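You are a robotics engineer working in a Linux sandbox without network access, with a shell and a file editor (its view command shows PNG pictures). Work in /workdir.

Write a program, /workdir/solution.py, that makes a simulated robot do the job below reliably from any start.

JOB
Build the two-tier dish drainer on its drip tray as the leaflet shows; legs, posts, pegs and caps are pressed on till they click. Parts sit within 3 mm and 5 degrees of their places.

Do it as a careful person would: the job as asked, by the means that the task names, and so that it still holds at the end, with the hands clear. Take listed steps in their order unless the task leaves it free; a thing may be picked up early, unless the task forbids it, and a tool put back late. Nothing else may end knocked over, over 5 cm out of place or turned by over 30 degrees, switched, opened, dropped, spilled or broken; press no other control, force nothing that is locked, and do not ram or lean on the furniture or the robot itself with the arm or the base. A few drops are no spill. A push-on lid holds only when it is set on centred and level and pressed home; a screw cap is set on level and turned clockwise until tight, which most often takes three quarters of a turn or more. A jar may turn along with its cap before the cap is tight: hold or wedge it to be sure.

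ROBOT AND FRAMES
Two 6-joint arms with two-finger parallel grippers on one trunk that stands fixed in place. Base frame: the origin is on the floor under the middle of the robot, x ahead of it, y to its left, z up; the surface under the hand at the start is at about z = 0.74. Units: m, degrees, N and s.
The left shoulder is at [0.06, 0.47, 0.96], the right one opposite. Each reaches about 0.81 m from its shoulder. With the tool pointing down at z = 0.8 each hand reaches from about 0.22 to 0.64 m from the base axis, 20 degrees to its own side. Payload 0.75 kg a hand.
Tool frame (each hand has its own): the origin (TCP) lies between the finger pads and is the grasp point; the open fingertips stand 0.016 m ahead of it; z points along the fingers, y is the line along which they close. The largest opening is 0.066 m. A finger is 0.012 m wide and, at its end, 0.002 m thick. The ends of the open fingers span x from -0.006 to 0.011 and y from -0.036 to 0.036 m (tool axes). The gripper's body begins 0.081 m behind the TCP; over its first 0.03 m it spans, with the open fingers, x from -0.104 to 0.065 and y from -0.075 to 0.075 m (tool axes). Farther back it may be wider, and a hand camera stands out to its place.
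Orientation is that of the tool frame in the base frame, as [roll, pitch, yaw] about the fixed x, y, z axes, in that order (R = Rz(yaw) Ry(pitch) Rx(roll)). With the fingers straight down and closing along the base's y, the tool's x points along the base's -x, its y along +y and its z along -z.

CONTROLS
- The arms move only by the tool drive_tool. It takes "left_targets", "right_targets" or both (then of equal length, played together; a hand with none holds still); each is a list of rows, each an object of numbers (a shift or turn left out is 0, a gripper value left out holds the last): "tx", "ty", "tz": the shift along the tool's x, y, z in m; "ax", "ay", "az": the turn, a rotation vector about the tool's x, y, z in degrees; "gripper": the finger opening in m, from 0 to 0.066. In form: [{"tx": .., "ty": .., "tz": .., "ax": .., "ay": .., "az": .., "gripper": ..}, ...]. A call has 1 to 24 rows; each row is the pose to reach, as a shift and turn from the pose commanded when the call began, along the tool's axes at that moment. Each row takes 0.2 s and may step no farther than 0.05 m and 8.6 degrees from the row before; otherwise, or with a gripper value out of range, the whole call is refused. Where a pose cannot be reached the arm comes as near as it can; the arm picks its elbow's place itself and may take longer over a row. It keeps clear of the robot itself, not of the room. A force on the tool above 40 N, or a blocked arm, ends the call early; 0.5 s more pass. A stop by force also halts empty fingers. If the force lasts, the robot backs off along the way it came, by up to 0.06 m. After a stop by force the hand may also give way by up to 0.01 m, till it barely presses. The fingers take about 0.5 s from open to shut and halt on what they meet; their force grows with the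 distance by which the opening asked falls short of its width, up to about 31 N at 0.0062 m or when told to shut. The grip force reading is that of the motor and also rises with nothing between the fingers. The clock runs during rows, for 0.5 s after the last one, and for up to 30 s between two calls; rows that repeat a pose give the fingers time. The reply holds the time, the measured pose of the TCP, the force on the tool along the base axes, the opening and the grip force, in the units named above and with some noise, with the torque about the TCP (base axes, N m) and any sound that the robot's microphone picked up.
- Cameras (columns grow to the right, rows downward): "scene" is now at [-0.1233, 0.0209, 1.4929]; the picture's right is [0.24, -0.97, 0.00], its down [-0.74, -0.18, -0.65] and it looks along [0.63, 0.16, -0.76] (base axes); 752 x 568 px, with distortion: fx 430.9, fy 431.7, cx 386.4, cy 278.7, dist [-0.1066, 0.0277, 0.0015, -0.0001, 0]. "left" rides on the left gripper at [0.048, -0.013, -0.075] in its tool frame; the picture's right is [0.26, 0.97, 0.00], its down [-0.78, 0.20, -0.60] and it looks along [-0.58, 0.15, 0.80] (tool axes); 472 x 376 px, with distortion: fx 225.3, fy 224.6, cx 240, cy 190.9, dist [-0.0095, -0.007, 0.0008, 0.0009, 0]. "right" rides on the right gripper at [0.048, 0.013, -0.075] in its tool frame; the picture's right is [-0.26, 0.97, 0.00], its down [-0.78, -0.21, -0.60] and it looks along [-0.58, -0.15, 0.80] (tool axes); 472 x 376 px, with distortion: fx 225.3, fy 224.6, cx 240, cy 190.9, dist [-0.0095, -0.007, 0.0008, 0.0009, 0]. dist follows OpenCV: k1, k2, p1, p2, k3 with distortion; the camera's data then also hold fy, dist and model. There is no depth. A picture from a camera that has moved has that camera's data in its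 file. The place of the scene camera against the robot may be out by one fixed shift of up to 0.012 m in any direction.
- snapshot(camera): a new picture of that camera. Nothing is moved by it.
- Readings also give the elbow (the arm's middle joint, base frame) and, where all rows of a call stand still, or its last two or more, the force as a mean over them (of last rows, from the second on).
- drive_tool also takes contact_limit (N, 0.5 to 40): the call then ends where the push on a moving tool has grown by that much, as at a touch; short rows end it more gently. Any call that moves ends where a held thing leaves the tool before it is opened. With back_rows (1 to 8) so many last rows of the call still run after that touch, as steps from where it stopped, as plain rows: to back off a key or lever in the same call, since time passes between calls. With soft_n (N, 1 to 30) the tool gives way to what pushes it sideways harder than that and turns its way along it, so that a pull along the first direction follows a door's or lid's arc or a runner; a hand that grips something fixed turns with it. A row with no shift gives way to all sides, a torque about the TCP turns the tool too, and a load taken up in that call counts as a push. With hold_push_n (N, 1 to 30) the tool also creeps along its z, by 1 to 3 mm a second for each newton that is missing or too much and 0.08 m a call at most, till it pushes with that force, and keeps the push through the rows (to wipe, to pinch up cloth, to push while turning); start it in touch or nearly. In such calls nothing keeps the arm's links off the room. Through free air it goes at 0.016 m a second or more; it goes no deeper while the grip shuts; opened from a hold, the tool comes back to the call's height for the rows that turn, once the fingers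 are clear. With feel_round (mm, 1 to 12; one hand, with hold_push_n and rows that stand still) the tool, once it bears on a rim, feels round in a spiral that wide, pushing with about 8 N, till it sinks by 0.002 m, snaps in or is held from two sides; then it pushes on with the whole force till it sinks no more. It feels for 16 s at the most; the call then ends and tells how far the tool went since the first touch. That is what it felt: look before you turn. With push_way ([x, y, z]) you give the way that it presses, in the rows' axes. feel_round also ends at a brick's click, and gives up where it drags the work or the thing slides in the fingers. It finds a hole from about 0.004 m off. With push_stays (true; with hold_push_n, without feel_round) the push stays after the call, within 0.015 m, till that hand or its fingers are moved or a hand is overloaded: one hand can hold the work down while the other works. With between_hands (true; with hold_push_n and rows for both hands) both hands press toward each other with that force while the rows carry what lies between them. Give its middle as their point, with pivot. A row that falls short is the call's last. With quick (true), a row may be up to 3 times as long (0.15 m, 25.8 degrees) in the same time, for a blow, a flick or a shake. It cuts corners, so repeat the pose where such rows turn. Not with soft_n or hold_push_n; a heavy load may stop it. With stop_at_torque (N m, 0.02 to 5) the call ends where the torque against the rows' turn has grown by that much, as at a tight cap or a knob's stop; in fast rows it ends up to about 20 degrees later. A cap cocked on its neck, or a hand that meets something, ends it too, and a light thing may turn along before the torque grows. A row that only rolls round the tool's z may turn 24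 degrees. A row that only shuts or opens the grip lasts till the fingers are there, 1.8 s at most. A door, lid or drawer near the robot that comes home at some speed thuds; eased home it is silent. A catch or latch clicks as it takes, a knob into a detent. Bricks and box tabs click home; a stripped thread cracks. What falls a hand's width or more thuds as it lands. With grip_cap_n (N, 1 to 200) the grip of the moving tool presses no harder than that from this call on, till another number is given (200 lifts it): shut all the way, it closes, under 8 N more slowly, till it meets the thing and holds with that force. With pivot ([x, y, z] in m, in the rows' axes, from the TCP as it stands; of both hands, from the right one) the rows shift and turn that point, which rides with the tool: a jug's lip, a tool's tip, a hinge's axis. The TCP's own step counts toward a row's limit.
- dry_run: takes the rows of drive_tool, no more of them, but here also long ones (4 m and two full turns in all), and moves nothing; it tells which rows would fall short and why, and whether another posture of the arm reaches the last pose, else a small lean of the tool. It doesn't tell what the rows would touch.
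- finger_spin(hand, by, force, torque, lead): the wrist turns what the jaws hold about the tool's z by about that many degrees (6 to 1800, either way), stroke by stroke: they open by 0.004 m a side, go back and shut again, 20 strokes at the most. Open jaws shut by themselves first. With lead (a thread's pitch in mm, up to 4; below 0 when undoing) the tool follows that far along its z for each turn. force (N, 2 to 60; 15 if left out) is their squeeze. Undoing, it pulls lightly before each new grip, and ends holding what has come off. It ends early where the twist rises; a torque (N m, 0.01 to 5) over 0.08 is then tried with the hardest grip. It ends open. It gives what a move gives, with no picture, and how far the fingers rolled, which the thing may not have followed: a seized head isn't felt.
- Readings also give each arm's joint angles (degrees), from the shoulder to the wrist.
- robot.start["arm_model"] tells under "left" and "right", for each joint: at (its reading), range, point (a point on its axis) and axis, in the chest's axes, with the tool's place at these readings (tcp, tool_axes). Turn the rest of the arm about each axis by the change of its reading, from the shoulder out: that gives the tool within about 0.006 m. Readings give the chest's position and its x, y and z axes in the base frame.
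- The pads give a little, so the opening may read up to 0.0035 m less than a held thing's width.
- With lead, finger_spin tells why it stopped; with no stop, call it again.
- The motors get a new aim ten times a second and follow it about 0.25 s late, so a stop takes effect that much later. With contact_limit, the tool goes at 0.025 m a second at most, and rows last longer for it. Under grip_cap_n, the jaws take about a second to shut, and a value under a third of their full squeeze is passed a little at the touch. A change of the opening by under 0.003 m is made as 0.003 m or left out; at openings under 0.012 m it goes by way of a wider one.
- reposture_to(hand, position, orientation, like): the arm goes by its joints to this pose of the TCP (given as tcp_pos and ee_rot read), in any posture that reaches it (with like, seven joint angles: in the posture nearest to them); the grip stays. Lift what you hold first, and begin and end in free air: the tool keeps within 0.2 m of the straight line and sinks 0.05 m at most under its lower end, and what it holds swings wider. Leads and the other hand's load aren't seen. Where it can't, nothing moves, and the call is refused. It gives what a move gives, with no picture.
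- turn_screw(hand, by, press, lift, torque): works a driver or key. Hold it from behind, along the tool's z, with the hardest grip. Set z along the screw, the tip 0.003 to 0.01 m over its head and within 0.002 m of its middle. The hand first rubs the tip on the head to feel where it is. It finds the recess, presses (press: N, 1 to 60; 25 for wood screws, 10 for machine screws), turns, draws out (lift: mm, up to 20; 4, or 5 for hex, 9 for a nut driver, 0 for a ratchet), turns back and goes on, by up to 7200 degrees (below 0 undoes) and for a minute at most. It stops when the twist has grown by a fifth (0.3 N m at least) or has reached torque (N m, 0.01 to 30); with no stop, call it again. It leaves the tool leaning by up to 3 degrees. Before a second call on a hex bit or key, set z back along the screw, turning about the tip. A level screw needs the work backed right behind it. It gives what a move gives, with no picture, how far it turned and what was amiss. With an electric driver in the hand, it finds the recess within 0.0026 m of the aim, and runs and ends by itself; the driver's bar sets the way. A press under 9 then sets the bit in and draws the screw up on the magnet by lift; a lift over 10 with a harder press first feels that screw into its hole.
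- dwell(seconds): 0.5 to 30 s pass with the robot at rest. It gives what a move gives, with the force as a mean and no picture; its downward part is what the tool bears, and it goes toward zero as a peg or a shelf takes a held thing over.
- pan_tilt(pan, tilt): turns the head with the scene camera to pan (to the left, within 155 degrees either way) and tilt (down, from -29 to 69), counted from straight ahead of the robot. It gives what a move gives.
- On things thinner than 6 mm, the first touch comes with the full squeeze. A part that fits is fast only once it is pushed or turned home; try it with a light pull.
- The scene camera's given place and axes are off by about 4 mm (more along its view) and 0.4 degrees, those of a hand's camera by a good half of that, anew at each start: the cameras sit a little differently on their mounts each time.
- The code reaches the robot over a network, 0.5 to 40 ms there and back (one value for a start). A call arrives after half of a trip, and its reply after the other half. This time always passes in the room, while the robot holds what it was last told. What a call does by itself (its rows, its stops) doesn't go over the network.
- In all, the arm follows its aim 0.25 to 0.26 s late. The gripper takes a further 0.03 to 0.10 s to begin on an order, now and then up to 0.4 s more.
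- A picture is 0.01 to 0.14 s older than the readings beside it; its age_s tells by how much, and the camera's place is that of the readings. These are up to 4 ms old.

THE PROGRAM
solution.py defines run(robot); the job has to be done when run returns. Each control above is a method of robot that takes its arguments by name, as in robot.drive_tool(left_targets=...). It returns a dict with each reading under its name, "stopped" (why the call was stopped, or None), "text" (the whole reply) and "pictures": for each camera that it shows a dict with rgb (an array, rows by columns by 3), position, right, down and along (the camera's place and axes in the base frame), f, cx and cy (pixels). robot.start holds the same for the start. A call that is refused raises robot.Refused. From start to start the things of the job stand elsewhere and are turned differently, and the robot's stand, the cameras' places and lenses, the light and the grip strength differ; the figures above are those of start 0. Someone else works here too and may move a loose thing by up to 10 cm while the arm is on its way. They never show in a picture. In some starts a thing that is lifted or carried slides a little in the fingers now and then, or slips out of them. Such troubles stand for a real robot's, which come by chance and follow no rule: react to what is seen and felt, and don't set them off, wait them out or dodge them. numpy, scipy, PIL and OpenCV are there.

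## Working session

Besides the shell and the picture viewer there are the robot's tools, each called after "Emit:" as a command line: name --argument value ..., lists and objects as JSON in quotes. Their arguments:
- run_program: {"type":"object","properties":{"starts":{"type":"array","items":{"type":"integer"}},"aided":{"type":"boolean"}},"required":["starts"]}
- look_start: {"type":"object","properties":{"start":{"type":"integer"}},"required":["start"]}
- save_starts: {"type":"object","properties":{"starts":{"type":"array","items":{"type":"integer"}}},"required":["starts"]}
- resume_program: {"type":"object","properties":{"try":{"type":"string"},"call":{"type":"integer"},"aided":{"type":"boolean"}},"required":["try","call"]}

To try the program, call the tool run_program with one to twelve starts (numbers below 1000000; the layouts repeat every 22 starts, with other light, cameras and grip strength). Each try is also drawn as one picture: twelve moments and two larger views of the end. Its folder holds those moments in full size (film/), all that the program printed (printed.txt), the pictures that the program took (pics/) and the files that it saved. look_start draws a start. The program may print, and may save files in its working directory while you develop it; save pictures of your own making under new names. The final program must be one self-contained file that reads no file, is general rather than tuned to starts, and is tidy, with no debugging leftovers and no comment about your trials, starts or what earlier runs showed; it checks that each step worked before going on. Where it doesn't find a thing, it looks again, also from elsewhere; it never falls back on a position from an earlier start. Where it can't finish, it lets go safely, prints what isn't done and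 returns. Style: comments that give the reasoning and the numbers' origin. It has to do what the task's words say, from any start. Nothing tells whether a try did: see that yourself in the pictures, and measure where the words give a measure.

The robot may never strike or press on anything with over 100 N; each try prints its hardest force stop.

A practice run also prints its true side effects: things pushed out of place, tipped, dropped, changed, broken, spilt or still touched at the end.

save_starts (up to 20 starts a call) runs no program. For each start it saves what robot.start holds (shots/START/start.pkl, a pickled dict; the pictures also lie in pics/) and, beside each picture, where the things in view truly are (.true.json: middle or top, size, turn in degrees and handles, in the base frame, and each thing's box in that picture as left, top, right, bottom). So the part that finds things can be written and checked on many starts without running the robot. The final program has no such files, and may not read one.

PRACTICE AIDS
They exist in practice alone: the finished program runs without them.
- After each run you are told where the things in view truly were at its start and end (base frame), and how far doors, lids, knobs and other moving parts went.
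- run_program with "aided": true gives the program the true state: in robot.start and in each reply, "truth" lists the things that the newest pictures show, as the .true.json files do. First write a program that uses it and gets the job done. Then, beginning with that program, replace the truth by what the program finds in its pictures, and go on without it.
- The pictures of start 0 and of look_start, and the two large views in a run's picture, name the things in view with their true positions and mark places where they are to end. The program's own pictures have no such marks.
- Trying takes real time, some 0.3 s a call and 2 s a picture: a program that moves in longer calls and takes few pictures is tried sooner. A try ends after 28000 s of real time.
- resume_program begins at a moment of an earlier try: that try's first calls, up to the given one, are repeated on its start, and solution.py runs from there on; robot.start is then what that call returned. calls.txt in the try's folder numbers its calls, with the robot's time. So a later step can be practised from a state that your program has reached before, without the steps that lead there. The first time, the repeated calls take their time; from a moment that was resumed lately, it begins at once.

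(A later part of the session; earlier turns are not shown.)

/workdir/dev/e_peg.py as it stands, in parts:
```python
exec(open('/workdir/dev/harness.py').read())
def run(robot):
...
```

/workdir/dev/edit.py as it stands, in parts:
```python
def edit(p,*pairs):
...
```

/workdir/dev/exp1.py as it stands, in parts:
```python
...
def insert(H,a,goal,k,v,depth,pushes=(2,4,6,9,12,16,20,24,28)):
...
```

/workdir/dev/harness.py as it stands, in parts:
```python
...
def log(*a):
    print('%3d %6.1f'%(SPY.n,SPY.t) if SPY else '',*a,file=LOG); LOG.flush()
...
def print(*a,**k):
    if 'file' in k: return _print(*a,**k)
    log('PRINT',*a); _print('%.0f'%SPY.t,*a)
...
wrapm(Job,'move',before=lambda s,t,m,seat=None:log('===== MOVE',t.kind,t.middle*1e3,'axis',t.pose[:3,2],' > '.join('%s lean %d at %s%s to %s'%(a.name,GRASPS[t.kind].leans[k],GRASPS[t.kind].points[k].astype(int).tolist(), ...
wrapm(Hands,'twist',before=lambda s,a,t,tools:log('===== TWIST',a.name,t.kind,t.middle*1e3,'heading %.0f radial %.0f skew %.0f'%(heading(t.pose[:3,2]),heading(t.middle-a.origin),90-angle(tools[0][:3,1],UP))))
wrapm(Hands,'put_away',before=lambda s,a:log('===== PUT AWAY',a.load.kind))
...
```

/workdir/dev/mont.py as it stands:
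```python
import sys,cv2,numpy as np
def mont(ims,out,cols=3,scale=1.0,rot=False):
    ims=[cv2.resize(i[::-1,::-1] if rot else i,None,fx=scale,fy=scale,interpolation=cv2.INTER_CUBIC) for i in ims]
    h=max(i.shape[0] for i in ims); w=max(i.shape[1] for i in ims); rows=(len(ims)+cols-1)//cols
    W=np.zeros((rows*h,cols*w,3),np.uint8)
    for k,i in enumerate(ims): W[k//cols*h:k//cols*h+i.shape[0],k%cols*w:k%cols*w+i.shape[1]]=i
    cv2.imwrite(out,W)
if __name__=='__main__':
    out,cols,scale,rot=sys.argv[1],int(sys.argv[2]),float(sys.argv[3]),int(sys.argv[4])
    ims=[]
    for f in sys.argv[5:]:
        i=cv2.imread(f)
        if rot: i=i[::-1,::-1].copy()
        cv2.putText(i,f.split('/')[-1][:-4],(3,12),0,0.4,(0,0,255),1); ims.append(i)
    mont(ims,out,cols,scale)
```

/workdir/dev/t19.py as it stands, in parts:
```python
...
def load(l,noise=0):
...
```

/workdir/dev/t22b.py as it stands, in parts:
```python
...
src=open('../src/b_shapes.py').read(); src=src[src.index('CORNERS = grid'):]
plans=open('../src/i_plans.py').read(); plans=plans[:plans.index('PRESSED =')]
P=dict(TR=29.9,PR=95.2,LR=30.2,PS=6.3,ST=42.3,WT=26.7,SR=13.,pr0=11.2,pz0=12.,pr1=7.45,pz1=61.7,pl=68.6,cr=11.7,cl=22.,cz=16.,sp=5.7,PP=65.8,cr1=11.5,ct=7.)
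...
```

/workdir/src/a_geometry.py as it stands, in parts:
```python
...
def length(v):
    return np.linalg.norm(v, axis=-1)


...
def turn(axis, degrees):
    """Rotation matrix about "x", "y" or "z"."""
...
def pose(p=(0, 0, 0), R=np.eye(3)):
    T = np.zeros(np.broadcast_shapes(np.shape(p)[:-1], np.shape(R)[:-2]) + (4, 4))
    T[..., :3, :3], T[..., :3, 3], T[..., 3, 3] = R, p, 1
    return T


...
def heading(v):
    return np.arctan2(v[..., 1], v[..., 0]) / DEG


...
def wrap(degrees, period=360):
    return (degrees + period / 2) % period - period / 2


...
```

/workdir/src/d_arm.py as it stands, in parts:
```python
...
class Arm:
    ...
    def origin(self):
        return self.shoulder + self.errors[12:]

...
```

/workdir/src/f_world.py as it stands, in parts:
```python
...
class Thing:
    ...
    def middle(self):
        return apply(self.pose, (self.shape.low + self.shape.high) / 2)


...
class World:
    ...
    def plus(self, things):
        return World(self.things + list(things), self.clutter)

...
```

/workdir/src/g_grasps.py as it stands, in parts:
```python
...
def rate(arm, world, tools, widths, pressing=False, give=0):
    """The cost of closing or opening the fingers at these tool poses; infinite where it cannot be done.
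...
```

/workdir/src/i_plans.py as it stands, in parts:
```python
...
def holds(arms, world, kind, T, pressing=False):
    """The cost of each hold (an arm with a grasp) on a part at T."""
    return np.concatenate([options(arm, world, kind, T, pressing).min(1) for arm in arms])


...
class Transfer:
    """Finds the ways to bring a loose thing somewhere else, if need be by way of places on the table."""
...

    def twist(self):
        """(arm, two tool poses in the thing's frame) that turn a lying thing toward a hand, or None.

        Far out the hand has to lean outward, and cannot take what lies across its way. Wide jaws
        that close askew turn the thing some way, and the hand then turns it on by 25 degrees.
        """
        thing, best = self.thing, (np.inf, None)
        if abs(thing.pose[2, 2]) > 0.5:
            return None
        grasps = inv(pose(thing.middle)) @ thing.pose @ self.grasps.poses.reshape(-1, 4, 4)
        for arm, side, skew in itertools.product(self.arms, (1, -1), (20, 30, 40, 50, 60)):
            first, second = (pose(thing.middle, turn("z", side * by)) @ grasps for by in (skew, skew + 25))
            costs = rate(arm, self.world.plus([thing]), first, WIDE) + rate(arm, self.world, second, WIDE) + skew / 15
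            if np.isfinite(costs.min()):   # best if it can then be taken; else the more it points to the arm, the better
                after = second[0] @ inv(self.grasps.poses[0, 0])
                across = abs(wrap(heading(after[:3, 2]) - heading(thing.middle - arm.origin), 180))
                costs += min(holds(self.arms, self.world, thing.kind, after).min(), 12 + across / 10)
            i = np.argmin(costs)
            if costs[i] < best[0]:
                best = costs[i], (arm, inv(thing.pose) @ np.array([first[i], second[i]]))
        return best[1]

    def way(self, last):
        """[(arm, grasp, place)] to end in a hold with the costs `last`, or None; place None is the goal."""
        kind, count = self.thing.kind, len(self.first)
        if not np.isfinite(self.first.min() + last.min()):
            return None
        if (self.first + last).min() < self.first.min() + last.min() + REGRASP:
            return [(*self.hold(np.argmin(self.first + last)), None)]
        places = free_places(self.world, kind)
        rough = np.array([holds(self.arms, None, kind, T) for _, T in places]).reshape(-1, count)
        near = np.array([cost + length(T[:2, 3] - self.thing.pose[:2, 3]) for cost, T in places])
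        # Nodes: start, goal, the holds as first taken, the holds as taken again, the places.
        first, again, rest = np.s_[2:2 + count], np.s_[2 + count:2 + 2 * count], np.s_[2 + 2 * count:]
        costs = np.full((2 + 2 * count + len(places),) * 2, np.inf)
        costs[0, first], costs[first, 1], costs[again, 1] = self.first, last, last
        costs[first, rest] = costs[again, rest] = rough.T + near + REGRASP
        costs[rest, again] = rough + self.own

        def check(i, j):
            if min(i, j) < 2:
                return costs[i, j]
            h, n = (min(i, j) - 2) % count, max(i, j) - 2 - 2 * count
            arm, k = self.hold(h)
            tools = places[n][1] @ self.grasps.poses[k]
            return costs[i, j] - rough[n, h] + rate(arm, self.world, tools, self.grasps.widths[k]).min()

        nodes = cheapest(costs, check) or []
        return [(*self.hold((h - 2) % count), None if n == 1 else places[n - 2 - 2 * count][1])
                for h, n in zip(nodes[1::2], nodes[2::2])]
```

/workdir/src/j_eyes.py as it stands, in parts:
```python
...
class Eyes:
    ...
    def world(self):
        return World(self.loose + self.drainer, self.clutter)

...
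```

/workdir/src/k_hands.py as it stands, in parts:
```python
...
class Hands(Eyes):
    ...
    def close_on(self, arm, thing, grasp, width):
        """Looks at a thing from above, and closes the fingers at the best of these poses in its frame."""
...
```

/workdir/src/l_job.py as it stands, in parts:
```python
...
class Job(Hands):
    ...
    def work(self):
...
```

```bash
cd /workdir; cat src/j_eyes.py | tail -c +13001; cat src/k_hands.py src/l_job.py
```

```text
# ---------------------------------------------------------------- handling

class Hands(Eyes):
    """Takes parts, puts them down and fits them."""

    def best_tool(self, arm, world, tools, width, pressing=False):
        costs = np.minimum(*(rate(arm, world, tools, width, pressing, give) + 8 * give for give in (0, 1)))
        costs += np.nan_to_num(np.abs(arm.joints(tools) - arm.q).max(1)) / 400
        if not np.isfinite(costs.min()):
            raise Trouble(f"the {arm.name} hand has no room")
        return tools[np.argmin(costs)]

    def clear_of(self, arm, tool, thing):
        """The tool raised until the fingertips are well above the thing."""
        return arm.raised(tool, max(apply(thing.pose, thing.shape.corners)[:, 2].max() + 0.03 - tool[2, 3], HOVER))

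    def close_on(self, arm, thing, grasp, width):
        """Looks at a thing from above, and closes the fingers at the best of these poses in its frame."""
        for look in range(4):
            tool = self.best_tool(arm, self.world.without(thing), thing.pose @ grasp, width)
            above = self.clear_of(arm, tool, thing)
            off = to_six(inv(above) @ arm.tool)
            if look and length(off[:3]) < 8 * MM and length(off[3:]) < 6 * DEG:
                break
            self.travel(arm, arm.joints(above), min(width + CLEAR, WIDE))
            self.see_loose(arm, thing)
        arm.settle(shifted(above, -0.008 * UP), 1.4 * MM)
        arm.slide(tool)
        if arm.settle(tool, 1.6 * MM) > 5 * MM:
            raise Trouble(f"the {arm.name} hand does not get down to the {thing.kind}")
        arm.grip(0)
        return tool

    def take(self, arm, thing, k):
        grasps = GRASPS[thing.kind]
        width = grasps.widths[k]
        tool = self.close_on(arm, thing, grasps.poses[k], width)
        if not max(width - 6 * MM, width / 2) < arm.opening < width + 4 * MM:
            self.let_go(arm, thing, width)
            raise Trouble(f"the fingers did not close on the {thing.kind} as they should")
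        # The jaws have squared and centred the part; along them it lies as it lay.
        off = (apply(inv(arm.tool) @ tool, PAD) - PAD) * (1, 0, 1)
        arm.load, arm.source = Thing(thing.kind, shifted(inv(tool) @ thing.pose, off)), thing.pose
        self.loose.remove(thing)
        arm.slide(arm.raised(arm.tool, HOVER))
        self.check_load(arm, arm.look())

    def check_load(self, arm, view):
        if not self.see_load(arm, view):
            raise Trouble(f"the {arm.load.kind} is not seen in the fingers")

    def let_go(self, arm, thing, width):
        arm.load = None
        arm.grip(min(width + CLEAR, WIDE))
        arm.slide(self.clear_of(arm, arm.tool, thing))

    def twist(self, arm, thing, tools):
        """Turns a lying thing where it lies; it has to be found anew afterwards."""
        self.close_on(arm, thing, tools[:1], WIDE)
        self.loose.remove(thing)
        arm.slide(shifted(thing.pose @ tools[1], 1 * MM * UP))
        self.let_go(arm, thing, arm.opening + CLEAR)

    def bring_over(self, arm, T, pressing=False):
        """Carries the load to above pose T; returns the tool's pose for the load at T."""
        tools = T @ GRASPS[arm.load.kind].spins @ inv(arm.load.pose)
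        tool = self.best_tool(arm, self.world, tools, arm.opening + 1 * MM, pressing)
        self.travel(arm, arm.joints(shifted(tool, HOVER * UP)))
        return tool

    def aligned(self, arm, T, near):
        """The tool's pose, nearest to `near`, that has the load at T."""
        load = arm.load.pose
        if is_round(arm.load.kind):
            R = swing(near[:3, :3] @ load[:3, 2], T[:3, 2]) @ near[:3, :3]
            return pose(T[:3, 3] - R @ load[:3, 3], R)
        return min(T @ GRASPS[arm.load.kind].spins @ inv(load), key=lambda tool: length(to_six(inv(near) @ tool)[3:]))

    def put_down(self, arm, T):
        """Rests the load on the table."""
        tool = self.bring_over(arm, T)
        self.see_load(arm, arm.look())
        tool = self.aligned(arm, T, tool)
        if over_table(tool[None], arm.opening + CLEAR)[0] < -4 * MM:
            raise Trouble(f"the {arm.load.kind} has shifted in the fingers")
        arm.slide(shifted(tool, 5 * MM * UP))
        arm.settle(shifted(tool, 4 * MM * UP), 2 * MM)
        arm.slide(tool, pace=0.12, push=-1.5 * UP)
        self.loose.append(Thing(arm.load.kind, shifted(T, (arm.tool[:3, 3] - tool[:3, 3]) * (1, 1, 0)), lead=0.4))
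        self.let_go(arm, self.loose[-1], arm.opening + 1 * MM)

    def put_away(self, arm):
        """Finds a place for the load as it is held now, one from which it is easy to take again."""
        self.see_load(arm, arm.look())
        kind, world, width = arm.load.kind, self.world, arm.opening + 1 * MM
        tools = GRASPS[kind].spins @ inv(arm.load.pose)
        places = [(cost + rate(arm, None, T @ tools, width).min(), T) for cost, T in free_places(world, kind)]
        rated = [(cost + rate(arm, world, T @ tools, width).min() + holds(self.arms, world, kind, T).min(), T)
                 for cost, T in sorted(places, key=lambda p: p[0])[:20]]
        self.put_down(arm, min(rated + [(1e3, arm.source)], key=lambda r: r[0])[1])

    # ---- fitting

    def line_up(self, arm, seat):
        """Holds the load just over its spigots or ring; returns the seat's pose and the tool's for it."""
        pressed = arm.load.kind in PRESSED
        tool = self.bring_over(arm, self.calibration.tray @ seat, pressed)
        tray = self.calibration.tray
        for height, within in ((ENTRY + 6 * MM, 2 * MM), (ENTRY + 2.5 * MM, 0.9 * MM)):
            view = arm.look()
            self.check_load(arm, view)
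            if pressed and length(apply(inv(arm.load.pose), PAD)[:2]) > 6 * MM:
                raise Trouble(f"the {arm.load.kind} has slid too far in the fingers to be pressed")
            fit = self.see_drainer(arm, view)
            if fit.good:
                tray = view.pose @ fit.pose   # as this hand sees it here, which takes out the last errors
            elif fit.count > 150:
                raise Trouble("the drainer is not where it was")
            tool = self.aligned(arm, tray @ seat, tool)
            if arm.tool[2, 3] > tool[2, 3] + height + 8 * MM:
                arm.slide(shifted(tool, height * UP))
            arm.settle(shifted(tool, height * UP), within, apply(inv(tool), (tray @ seat)[:3, 3]))
        return tray @ seat, tool

    def height(self, arm, T):
        """How far the load is above pose T; a tier by its highest corner, which is at most twice its middle's height."""
        off = inv(T) @ arm.tool @ arm.load.pose
        if is_round(arm.load.kind):
            return off[2, 3]
        return min(apply(off, np.c_[CORNERS * MM, np.zeros(4)])[:, 2].max(), 2 * off[2, 3])

    def push(self, arm, T, tool, force):
        """Pushes the load toward T. Aimed only a little ahead, the hand is not pulled sideways by the part."""
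        ahead = arm.tool[2, 3] - np.clip(self.height(arm, T), 0, 4 * MM)
        arm.slide(shifted(tool, (ahead - tool[2, 3]) * UP), pace=0.15, push=-force * UP)
        if not arm.clicked:
            self.see_load(arm, arm.look())

    def feed(self, arm, T, tool):
        """Lowers the load onto its spigots; returns the tool's pose for which it went on, or None.

        The chamfers catch it from about 1.7 mm off. If it lands on top, it is tried round about.
        """
        for offset in [np.zeros(3), *2 * MM * level(np.array([0, 180, 60, 240, 120, 300]))]:
            aim = shifted(tool, offset)
            if offset.any():
                arm.settle(shifted(aim, (ENTRY + 2.5 * MM) * UP), 1.2 * MM)
            arm.slide(shifted(aim, (ENTRY - 4 * MM) * UP), pace=0.12)
            for force in (2, 3.5):
                self.push(arm, T, aim, force)
                if self.height(arm, T) < ENTRY - 5 * MM:
                    return aim
            arm.slide(shifted(aim, (ENTRY + 3 * MM) * UP), pace=0.12)
        return None

    def press(self, arm, T, tool):
        """Pushes harder and harder till the load clicks, and tells whether it did; tiers and cup are only set on."""
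        pressed = arm.load.kind in PRESSED
        for force in (3, 3, 6, 9, 12, 16, 20, 25, 30) if pressed else (2, 3.5, 5):
            if arm.clicked if pressed else self.height(arm, T) < 1 * MM:
                break
            # A part can turn between the pads, and stays as it leans when it clicks: the hand sets it upright.
            lean = (arm.tool @ arm.load.pose)[:3, 2] * (1, 1, 0)
            if pressed and length(lean) > 1.2 * DEG:
                tool = shifted(tool, -0.8 * lean * max(apply(inv(arm.load.pose), PAD)[2] - 6 * MM, 0))
            elif pressed and force == 3:
                continue
            self.push(arm, T, tool, force)
        arm.follow([arm.q], push=0 * UP)
        return arm.clicked or not pressed

    def fit_on(self, arm, seat):
        """Sets the load on its seat, presses it home and checks how it sits."""
        kind = arm.load.kind
        for _ in range(2):
            T, tool = self.line_up(arm, seat)
            arm.clicked = False
            entered = self.feed(arm, T, tool)
            if entered is not None and self.press(arm, T, entered):
                break
            arm.slide(arm.raised(tool, HOVER), pace=0.12)
        else:
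            raise Trouble(f"the {kind} does not go home")
        self.built.append(Thing(kind, seat))
        self.calibration.loosen_tray(0.4 * MM, 0.1)   # the tray may have given way a little
        self.let_go(arm, Thing(kind, T), arm.opening + 1 * MM)
        self.check_seat(arm)

    def check_seat(self, arm):
        """Measures the last part against the drainer; one that is gone or sits badly counts as loose again."""
        view, part = arm.look(), self.built.pop()
        thing = Thing(part.kind, self.calibration.tray @ part.pose)
        fit = view.fit([(part.shape, np.eye(4))], inv(view.pose) @ thing.pose,
                       spread_of((1.5 * MM, 1.5 * MM, 5 * MM), 2), blockers(view, self.drainer))
        seen = Thing(part.kind, view.pose @ fit.pose)
        if fit.share < 0.3 and fit.count > 30:
            raise Trouble(f"the {part.kind} has not stayed on its seat")
        # One sleeve on top of its spigot, or the cup on its ring, is 12 mm too high.
        if part.kind not in PRESSED and apply(inv(thing.pose) @ seen.pose, part.shape.corners * (1, 1, 0))[:, 2].max() > 5 * MM:
            self.loose.append(seen)
            raise Trouble(f"the {part.kind} does not sit right")
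        self.built.append(part)
# ---------------------------------------------------------------- the job

MOVES, TROUBLES = 12, 30   # so many moves without a part being fitted, or troubles in all, end the work


class Job(Hands):
    """Goes through the leaflet's steps, and decides what is moved where."""

    def __init__(self, robot):
        super().__init__(robot)
        self.prepared = set()   # the steps for which all that they would shut in has been fetched
        self.idle = 0           # moves since a part was last fitted

    def open_seats(self, kind):
        return [seat for seat in STEPS[kind] if not any(part.pose is seat for part in self.built)]

    def world_at(self, kind, filled=False):
        """The world as it will be when the step with this kind of part begins, or with its seats `filled`."""
        order = list(STEPS)
        earlier = order[:order.index(kind)]
        coming = [Thing(k, self.calibration.tray @ seat) for k in earlier + [kind] * filled for seat in self.open_seats(k)]
        return World([t for t in self.loose if t.kind not in earlier] + self.drainer + coming, self.clutter)

    def move(self, thing, moves, seat=None):
        """Makes the first of these moves; if it fails, grasps like that one cost more from then on."""
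        arm, k, place = moves[0]
        try:
            self.take(arm, thing, k)
            if place is None:
                self.fit_on(arm, seat)
                self.idle = 0
            else:
                self.put_down(arm, place)
        except Trouble:
            grasps = GRASPS[thing.kind]
            alike = (np.abs(grasps.leans - grasps.leans[k]) < 10) & (length(grasps.points - grasps.points[k]) < 10)
            arm.mishaps[thing.kind] += 0.8 * alike
            self.loose = [t for t in self.loose if t is not thing]   # it may have been touched, and is found anew
            raise
        return True

    def turn_toward(self, transfer):
        """Turns a lying thing that no hand can take as it lies."""
        twist = transfer.twist()
        if twist is not None:
            self.twist(twist[0], transfer.thing, twist[1])
            self.survey()
        return twist is not None

    def fetch_early(self, kind):
        """Frees a part that is out of reach, or a later one that the drainer would shut in; false if none."""
        for thing in self.loose:
            future, least = self.world_at(thing.kind), GRASPS[thing.kind].costs.min()
            later = Transfer(self.arms, future, thing).first.min()
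            if later - least < AWKWARD:
                continue
            transfer = Transfer(self.arms, self.world, thing)
            moves = transfer.aside(future) if thing.kind != kind and transfer.first.min() < later - 0.5 else None
            if moves:
                return self.move(thing, moves)
            if not np.isfinite(transfer.first.min()) and (
                    self.turn_toward(transfer) or thing.kind != kind and later == np.inf and self.make_room(thing)):
                return True
        self.prepared.add(kind)
        return False

    def fit_next(self, kind):
        """Takes a part of this kind to a seat, or one move on the way there; false if there is no way."""
        world, tray = self.world, self.calibration.tray
        # The far seats come first: the hands would have to reach them over the near parts.
        seats = sorted(self.open_seats(kind), key=lambda seat: -(tray @ seat)[0, 3])
        transfers = [Transfer(self.arms, world, thing) for thing in self.loose if thing.kind == kind]
        lasts = [holds(self.arms, world, kind, tray @ seat, kind in PRESSED) for seat in seats]
        costs = np.array([[min((t.first + last).min(), t.first.min() + last.min() + 2 * REGRASP, 1e3)
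                           for t in transfers] for last in lasts]).reshape(len(seats), -1)
        for j, t in enumerate(transfers):   # so do the parts that the others would shut in
            later = Transfer(self.arms, self.world_at(kind, filled=True), t.thing).first.min()
            costs[:, j] += np.arange(len(seats)) * (min(later, 20) - min(t.first.min(), 20))
        pairs = list(zip(*linear_sum_assignment(costs)))
        for i, j in pairs + [pair for pair in np.ndindex(costs.shape) if pair not in pairs]:
            moves = transfers[j].way(lasts[i])
            if moves:
                return self.move(transfers[j].thing, moves, seats[i])
        return False

    def make_room(self, thing, seat=None):
        """Moves aside one of the loose things that keep the hands from this one, or from its seat; false if none do."""
        def allows(world):
            if seat is not None:
                return np.isfinite(holds(self.arms, world, thing.kind, self.calibration.tray @ seat, thing.kind in PRESSED).min())
            transfer = Transfer(self.arms, world, thing)
            return np.isfinite(transfer.first.min()) or transfer.twist() is not None

        world, in_the_way = World(self.drainer, self.clutter), []
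        if allows(self.world) or not allows(world):
            return False
        for other in self.loose:
            if allows(world.plus([other])):
                world = world.plus([other])
            else:
                in_the_way.append(other)
        for other in in_the_way:
            moves = Transfer(self.arms, self.world, other).aside(self.world, lambda t: allows(world.plus([t])))
            if moves:
                return self.move(other, moves)
        return False

    def advance(self, kind):
        """Makes one move toward the step with this kind of part."""
        self.idle += 1
        known = len(self.loose)
        self.take_stock(Search(self.scene(0)))
        if len(self.loose) < known or not any(t.kind == kind for t in self.loose):
            self.survey()
            self.search_closely(8)
        blocked = [(t, seat) for t in self.loose if t.kind == kind for seat in [None] + self.open_seats(kind)]
        if not (kind not in self.prepared and self.fetch_early(kind) or self.fit_next(kind)
                or self.fetch_early(kind) or any(self.make_room(*pair) for pair in blocked)):
            self.loose, self.doubted = [t for t in self.loose if t.kind != kind], []   # they are to be found anew
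            self.idle += 3
            raise Trouble(f"no {kind} can be brought to its seat")

    def recover(self):
        """From wherever the arms are: hands empty and out of the way, and everything found."""
        for arm in self.arms:
            if arm.aim is None:
                arm.reset_aim()
            if arm.load is None and arm.reply[arm.name + "_finger_force"] > 8:
                arm.grip(min(arm.opening + 2 * CLEAR, WIDE))
            if arm.tool[2, 3] < TABLE + 0.27:   # the finished drainer is 0.24 m high
                arm.slide(arm.raised(arm.tool, HOVER))
            if arm.unsure:
                arm.reset_aim()
        self.survey()
        for arm in self.arms:
            if arm.load is not None:
                self.put_away(arm)
        if min(arm.views for arm in self.arms) < VIEWS:
            for arm in self.arms:
                self.calibrate(arm)
            self.loose = []   # with the scene camera calibrated too, everything is found better
            self.survey()
        self.search_closely(4)

    def undone(self):
        return {kind: len(self.open_seats(kind)) for kind in STEPS if self.open_seats(kind)}

    def work(self):
        for _ in range(TROUBLES):
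            try:
                self.recover()
                while self.undone() and self.idle < MOVES:
                    self.advance(next(iter(self.undone())))
                for arm in self.arms:
                    self.park(arm)
                return
            except (Trouble, self.robot.Refused) as trouble:
                print(f"Looking the work over: {trouble}")
```

```bash
cd /workdir/dev; cat t19.py; cat t30.py; cat lib.py; cat st.py; cat truthw.py
```

```text
from lib import *
np.seterr(all='ignore')
def fake_follow(self,w,opening=None,pace=1.,push=None):
    self.reading=np.array(w[-1])-self.errors[:6]; self.slow=getattr(self,'slow',0)+(pace<0.3 and len(w)>0 and opening is not None)
    if opening is not None: self.opening=opening
Arm.follow=fake_follow
class Sim(Job):
    out=''
    def survey(s):
        for a in s.arms: s.park(a)
        for t in s.all:
            if t not in s.loose and not any(a.load is not None and a.load.was is t for a in s.arms): s.loose.append(t)
    def scene(s,p): return None
    def take_stock(s,x): pass
    def search_closely(s,n): pass
    def recover(s):
        for a in s.arms:
            if a.tool[2,3]<TABLE+.27: a.slide(a.raised(a.tool,HOVER))
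        s.survey()
        for a in s.arms:
            if a.load is not None: s.put_away(a)
    def see_loose(s,a,t): pass
    def see_load(s,a,v): return True
    def close_on(s,arm,thing,grasp,width):
        tool=s.best_tool(arm,s.world.without(thing),thing.pose@grasp,width); s.worst=rate(arm,s.world.without(thing),tool[None],width)[0]
        s.travel(arm,arm.joints(s.clear_of(arm,tool,thing)),min(width+CLEAR,WIDE)); arm.slide(tool); arm.opening=width-.001; return tool
    def take(s,arm,thing,k):
        g=GRASPS[thing.kind]; tool=s.close_on(arm,thing,g.poses[k],g.widths[k]); arm.load=Thing(thing.kind,inv(tool)@thing.pose); arm.load.was=thing; arm.source=thing.pose; s.loose.remove(thing); arm.slide(arm.raised(arm.tool,HOVER))
        s.out+=' %s:%s%.0f'%(thing.kind[:3],arm.name[0],g.leans[k])+('' if is_round(thing.kind) else str(g.points[k][:2].astype(int).tolist()))+('!%.0f'%s.worst if s.worst>3 else '')
    def put_down(s,arm,T):
        tool=s.bring_over(arm,T); arm.slide(tool); t=arm.load.was; t.pose=T; s.loose.append(t); s.let_go(arm,t,arm.opening+.001); s.out+='>(%.0f,%.0f)'%tuple(t.middle[:2]*100)
    def fit_on(s,arm,seat):
        T=s.calibration.tray@seat; tool=s.bring_over(arm,T,arm.load.kind in PRESSED); w=rate(arm,s.world,tool[None],arm.opening+.001,arm.load.kind in PRESSED)[0]; s.out+='^%.0f'%w if w>3 else ''
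        arm.slide(tool); s.all.remove(arm.load.was); k=arm.load.kind; s.built.append(Thing(k,seat)); s.let_go(arm,Thing(k,T),arm.opening+.001)
    def twist(s,arm,thing,tools):
        s.close_on(arm,thing,tools[:1],WIDE); a=(thing.pose@tools[1])[:3,1]; h=heading(a)+90; R=turn('z',wrap(h-heading(thing.pose[:3,2]),180)); thing.pose=pose(thing.middle,R)@inv(pose(thing.middle))@thing.pose; s.let_go(arm,thing,.03); s.out+=' TWIST '+thing.kind
Arm.grip=lambda s,o:setattr(s,'opening',o); Arm.look=lambda s:None
import lib; lib.Search=lambda v:None
def load(l,noise=0):
    d=pickle.load(open(f'../shots/{l}/start.pkl','rb'))
    class R: start=d; Refused=KeyError
    J=Sim(R); th,gaps,bare=pickle.load(open(f'/tmp/w{l}.pkl','rb')); C=Clutter.__new__(Clutter); C.gaps,C.bare=gaps,bare; J.clutter=C
    J.calibration.place[:]=(*th[0][1][:2,3],heading(th[0][1][:3,0])); J.all=[Thing(k,T) for k,T in th[1:]]; J.built=[Thing('tray',np.eye(4))]
    r=np.random.default_rng(noise+100*l)
    if noise:
        for a in J.arms: a.errors[:6]=r.normal(size=6)*(1.5,.7,.7,2.5,1.5,1.5); a.errors[12:]=r.normal(size=3)*(.005,.004,.002)
    return J
if __name__=='__main__':
  for l in map(int,sys.argv[2:]):
    t0=time.time(); J=load(l,int(sys.argv[1])); lib.print=lambda x:setattr(J,'out',J.out+' [%s]'%x[23:]); J.work()
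    print(l,'%.0fs'%(time.time()-t0),J.undone() or 'ok',J.out,flush=True)
from t19 import *
for noise in (0,1,2):
    J=load(11,noise); J.loose=list(J.all); th=[t for t in J.loose if t.kind=='leg'][1]; print(th.middle,J.arms[0].errors[[1,2,4,12,13]])
    T=Transfer(J.arms,J.world,th); a=J.arms[0]
    grasps = inv(pose(th.middle)) @ th.pose @ T.grasps.poses.reshape(-1, 4, 4)
    for by in range(-110,111,10):
        tools=pose(th.middle,turn('z',by))@grasps
        print('%d:%.0f/%.0f/%.0f'%(by,rate(a,None,tools,WIDE).min(),rate(a,T.world,tools,WIDE).min(),rate(a,J.world,tools,WIDE).min()),end=' ')
    print()
for t in J.loose: 
    if length(t.middle-th.middle)<.2: print(t.kind,t.middle)
import glob,pickle,json,sys,time
for _f in sorted(glob.glob('/workdir/src/*.py')): exec(compile(open(_f).read(),_f,'exec'))
from mont import mont
np.set_printoptions(suppress=True,linewidth=170,precision=2)
def draw(v,T,parts,im=None,col=(0,0,255),s=2,blockers=()):
    if im is None: im=cv2.resize(v.rgb[...,::-1],None,fx=s,fy=s,interpolation=cv2.INTER_CUBIC)
    P=v.visible(T,parts,blockers,2.5)[:,:3]
    for u in v.project(apply(T,P)): 
        x,y=np.round((u+.5)*s-.5).astype(int); im[y:y+1+(s>2),x:x+1+(s>2)]=col
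    return im
from lib import *
class FakeRobot:
    Refused=RuntimeError
def job_from(path):
    d=pickle.load(open(path,'rb')); r=FakeRobot(); r.start=d['arms'][0]['reply']
    J=Job(r); J.__dict__.update(d['job']); J.calibration.values[:]=d['values']; J.calibration.spread=d['spread']
    for a,x in zip(J.arms,d['arms']): a.__dict__.update(x)
    J.built=[Thing('tray',np.eye(4)) if x is None else Thing(x[0],STEPS[x[0]][x[1]]) for x in d['seats']]; J.loose=[Thing(*x) for x in d['loose']]
    J.clutter=Clutter.__new__(Clutter); J.clutter.__dict__.update({k:(v.astype(float) if v.dtype==np.float16 else v) for k,v in d['clutter'].items()})
    return J
def show(J):
    for t in J.loose: print(t.kind,np.round(t.middle*1e3),np.round(t.pose[:3,2],1))
def pic_view(path):
    d=json.load(open(path[:-4]+'.json')); d['rgb']=cv2.imread(path)[...,::-1]; return View(d)
KIND={'drip tray':'tray','plate tier':'plate tier','glass tier':'glass tier','short leg':'leg','long post':'post','cutlery cup':'cup','corner cap':'cap'}
def from_truth(t):
    k=KIND.get(t['name'],'peg' if 'peg' in t['name'] else None)
    if k is None: return None
    c=np.array(t['centre']); S=SHAPES[k]
    if t['tilt']>45:
        R=turn('z',t['yaw']+180)@turn('y',90); return Thing(k,pose(np.r_[c[:2],t['foot_top_z'][0]+S.high[0]]-R[:,2]*S.high[2]/2,R))
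    return Thing(k,pose(np.r_[c[:2],t['foot_top_z'][0]],turn('z',t['yaw'])))
def truth_things(s):
    seen={}
    for c in ('scene','left','right'):
        for t in json.load(open(f'/workdir/shots/{s}/pics/000_{c}.true.json'))['things']: seen[(t['name'],tuple(t['centre']))]=t
    return [t for t in map(from_truth,seen.values()) if t]
```

```bash
cd /workdir/dev; time python t19.py 2 13 2>&1 | tail -40
```

```text
13 13s {'leg': 1, 'plate tier': 1, 'cup': 1, 'post': 4, 'glass tier': 1, 'peg': 3, 'cap': 4}  cap:r32>(58,-50) leg:r-42 leg:l66 leg:r-48 [no leg can be brought to its seat] [no leg can be brought to its seat] [no leg can be brought to its seat]
real	0m13.417s
user	0m15.777s
sys	0m0.754s
```

```bash
cd /workdir/dev; cat > t31.py <<'E'
from t19 import *
J=load(13,2); lib.print=lambda x:None; J.work()
for t in J.loose: print(t.kind,t.middle,'hd %.0f'%heading(t.pose[:3,2]), t.pose[2,2].round(1))
print('tray',J.calibration.place)
th=[t for t in J.loose if t.kind=='leg'][0]
T=Transfer(J.arms,J.world,th)
for a in J.arms:
    print(a.name,a.errors[:6],a.errors[12:],length(th.middle[:2]-a.origin[:2]),'radial',heading(th.middle-a.origin))
    grasps = inv(pose(th.middle)) @ th.pose @ T.grasps.poses.reshape(-1, 4, 4)
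    for by in range(-90,91,10):
        tools=pose(th.middle,turn('z',by))@grasps
        print('%d:%.0f/%.0f/%.0f/%.0f'%(by,rate(a,None,tools,WIDE).min(),rate(a,T.world,tools,.0207).min(),rate(a,T.world,tools,WIDE).min(),rate(a,J.world,tools,WIDE).min()),end=' ')
    print()
E
python t31.py; python - <<'E'
import cv2
im=cv2.imread('/workdir/shots/13/pics/000_scene.png'); cv2.imwrite('/tmp/a.png',cv2.resize(im,None,fx=1.6,fy=1.6))
E
```

```text
cup [ 0.65 -0.41  0.78] hd 0 1.0
plate tier [0.38 0.24 0.76] hd 0 1.0
glass tier [ 0.38 -0.39  0.76] hd 0 1.0
post [0.58 0.34 0.8 ] hd 0 1.0
post [0.57 0.28 0.8 ] hd 0 1.0
cap [ 0.58 -0.35  0.75] hd 0 1.0
post [0.57 0.22 0.8 ] hd 0 1.0
cap [0.28 0.01 0.75] hd 0 1.0
post [0.56 0.16 0.8 ] hd 0 1.0
cap [ 0.61 -0.18  0.75] hd 0 1.0
peg [ 0.32 -0.25  0.75] hd 107 -0.1
peg [ 0.65 -0.25  0.75] hd 87 -0.1
peg [ 0.47 -0.55  0.75] hd 73 -0.1
cap [ 0.58 -0.5   0.75] hd 0 1.0
leg [ 0.63 -0.03  0.75] hd -112 0.0
tray [  0.49  -0.08 -90.  ]
left [-0.26  0.77  0.54  2.39  2.36  2.05] [0. 0. 0.] 0.7585256650439467 radial -41.80432868249454
-90:inf/inf/inf/inf -80:inf/inf/inf/inf -70:inf/inf/inf/inf -60:inf/inf/inf/inf -50:inf/inf/inf/inf -40:inf/inf/inf/inf -30:inf/inf/inf/inf -20:inf/inf/inf/inf -10:inf/inf/inf/inf 0:inf/inf/inf/inf 10:inf/inf/inf/inf 20:inf/inf/inf/inf 30:inf/inf/inf/inf 40:inf/inf/inf/inf 50:inf/inf/inf/inf 60:inf/inf/inf/inf 70:inf/inf/inf/inf 80:inf/inf/inf/inf 90:inf/inf/inf/inf 
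right [-1.94 -0.85  0.2   2.34  0.73 -2.92] [-0. -0. -0.] 0.7180899562782911 radial 37.80339497788149
-90:inf/inf/inf/inf -80:inf/inf/inf/inf -70:inf/inf/inf/inf -60:inf/4/inf/inf -50:2/2/3/3 -40:1/2/3/3 -30:2/2/3/3 -20:1/3/inf/inf -10:2/6/inf/inf 0:inf/inf/inf/inf 10:inf/inf/inf/inf 20:inf/inf/inf/inf 30:inf/inf/inf/inf 40:inf/inf/inf/inf 50:inf/inf/inf/inf 60:inf/inf/inf/inf 70:inf/inf/inf/inf 80:inf/inf/inf/inf 90:inf/inf/inf/inf 
```

View /tmp/a.png

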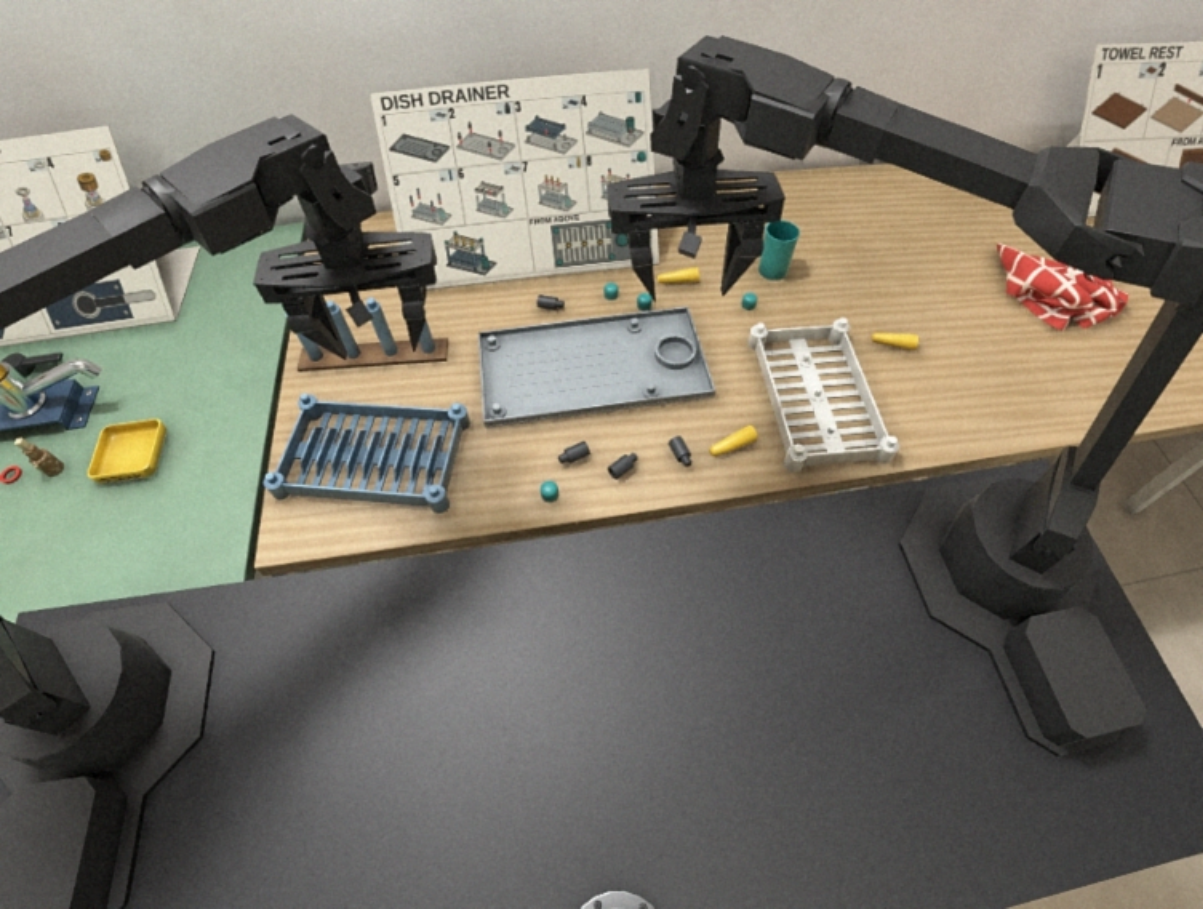

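```bash
cd /workdir/dev; cat edit.py; python - <<'E'
import os; os.chdir('/workdir'); import sys; sys.path.insert(0,'dev')
from edit import edit
edit('src/i_plans.py',
 (('    def twist(self):','    def way(self, last):'),'''    def twist(self):
        """(arm, two tool poses in the thing's frame, width) that turn a lying thing toward a hand, or None.

        Far out the hand has to lean outward, and cannot take what lies across its way. Wide jaws
        that close askew turn the thing some way, and the hand then turns it on by some more.
        """
        thing, best = self.thing, (np.inf, None)
        if abs(thing.pose[2, 2]) > 0.5:
            return None
        grasps = inv(pose(thing.middle)) @ thing.pose @ self.grasps.poses.reshape(-1, 4, 4)
        for arm, side, skew, more in itertools.product(self.arms, (1, -1), range(10, 61, 10), (25, 12)):
            first, second = (pose(thing.middle, turn("z", side * by)) @ grasps for by in (skew, skew + more))
            width = min((self.grasps.widths[0] + 0.03 * np.sin(skew * DEG)) / np.cos(skew * DEG), WIDE)
            costs = rate(arm, self.world.plus([thing]), first, width) + rate(arm, self.world, second, width)
            if np.isfinite(costs.min()):   # best if it can then be taken; else the more it points to the arm, the better
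                after = second[0] @ inv(self.grasps.poses[0, 0])
                across = abs(wrap(heading(after[:3, 2]) - heading(thing.middle - arm.origin), 180))
                costs += min(holds(self.arms, self.world, thing.kind, after).min(), 12 + across / 10) + (skew - more) / 15
            i = np.argmin(costs)
            if costs[i] < best[0]:
                best = costs[i], (arm, inv(thing.pose) @ np.array([first[i], second[i]]), width)
        return best[1]

'''))
edit('src/k_hands.py',('def twist(self, arm, thing, tools):','def twist(self, thing, arm, tools, width):'),('self.close_on(arm, thing, tools[:1], WIDE)','self.close_on(arm, thing, tools[:1], width)'))
edit('src/l_job.py',('self.twist(twist[0], transfer.thing, twist[1])','self.twist(transfer.thing, *twist)'))
edit('dev/t19.py',('def twist(s,arm,thing,tools):','def twist(s,thing,arm,tools,width):'),('s.close_on(arm,thing,tools[:1],WIDE)','s.close_on(arm,thing,tools[:1],width)'))
edit('dev/harness.py',("before=lambda s,a,t,tools:log('===== TWIST'","before=lambda s,t,a,tools,w:log('===== TWIST'"))
E
sed -n '/def twist/,/def way/p' ../src/i_plans.py | tail -8; (python t19.py 2 13 11 7 & python t19.py 1 13 12 0 ; wait) 2>&1 | cut -c1-600
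```

```text
def edit(p,*pairs):
    p='/workdir/'+p; s=open(p).read()
    for a,b in pairs:
        if isinstance(a,tuple):
            i=s.index(a[0]); j=s.index(a[1],i) if a[1] else len(s); s=s[:i]+b+s[j:]
        else:
            assert a in s,(p,a); s=s.replace(a,b)
    open(p,'w').write(s)
                across = abs(wrap(heading(after[:3, 2]) - heading(thing.middle - arm.origin), 180))
                costs += min(holds(self.arms, self.world, thing.kind, after).min(), 12 + across / 10) + (skew - more) / 15
            i = np.argmin(costs)
            if costs[i] < best[0]:
                best = costs[i], (arm, inv(thing.pose) @ np.array([first[i], second[i]]), width)
        return best[1]

    def way(self, last):
13 56s ok  cap:r32>(58,-50) TWIST leg leg:l66^4 leg:r-42 leg:r-45 leg:r-48 pla:l-24[44, 0] cup:r-12 pos:l24 pos:l-38>(38,15) pos:r-38 pos:l12 pos:l45 gla:r24[0, 0] peg:r114>(53,-40) peg:r-42 peg:r-42 peg:r-42 cap:l24 cap:r-24 cap:r32 cap:r12
13 59s ok  cap:r32>(58,-50) TWIST leg leg:r-45 leg:r-42 leg:l66 leg:r-48 pla:l-24[44, 0] cup:r-12 pos:l24 pos:l-38>(38,15) pos:r-38 pos:l12 pos:l45 gla:r-12[0, 0] peg:r114>(53,-40) peg:r-42 peg:r-42 peg:r-42 cap:l24 cap:r12 cap:r-24 cap:r12
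12 38s {'peg': 2, 'cap': 4}  TWIST peg peg:r135>(53,-40) leg:l58^5 leg:r78>(38,-10) leg:r-38 leg:l66 leg:r-52 pla:l40[0, 67] cup:r-12 pos:l42 pos:l-38>(38,10) pos:r-38 pos:l24 pos:l-38>(38,10) pos:r-38 gla:r24[0, 0] peg:r-42 [no peg can be brought to its seat] [no peg can be brought to its seat] [no peg can be brought to its seat]
11 70s ok  leg:r-52 leg:r-78>(28,0) leg:r-38 leg:l-48 pos:l-38>(53,45) TWIST leg leg:l-42!4 pla:l-36[0, 67] cup:r24 pos:l-38>(38,10) pos:r-38 pos:l32 pos:l-58 pos:l12 gla:r-12[0, 0] peg:r78 peg:r-66 peg:r-78>(53,-40) peg:r-42 cap:r12 cap:l32 cap:r12 cap:r32
0 63s ok  leg:l58 leg:l122>(53,60) leg:l-38 leg:l-90>(53,60) leg:l102>(33,35) leg:l45 leg:l-38 pla:l-12[0, 0] cup:l38 pos:l-12 pos:l24 pos:l-12 pos:l-12 gla:l-36[112, 0] peg:r102!4>(43,-10) peg:r114>(33,-15) peg:l-42 peg:l-45 peg:r-58 cap:l12 cap:l38 cap:l12 cap:l12
7 57s ok  peg:r114>(53,-40) TWIST peg peg:r-52>(48,-35) leg:r58 leg:r128>(28,-20) leg:r45 leg:r-52 leg:r45 pla:l-36[0, 67] cup:r12 pos:l-52>(38,10) pos:r-38 pos:l-42 pos:l-58 pos:l24 gla:r-12[0, 0] peg:r12 peg:r128>(43,-40) peg:r-42 peg:r-42 cap:r12 cap:l38 cap:r0 cap:r24
```

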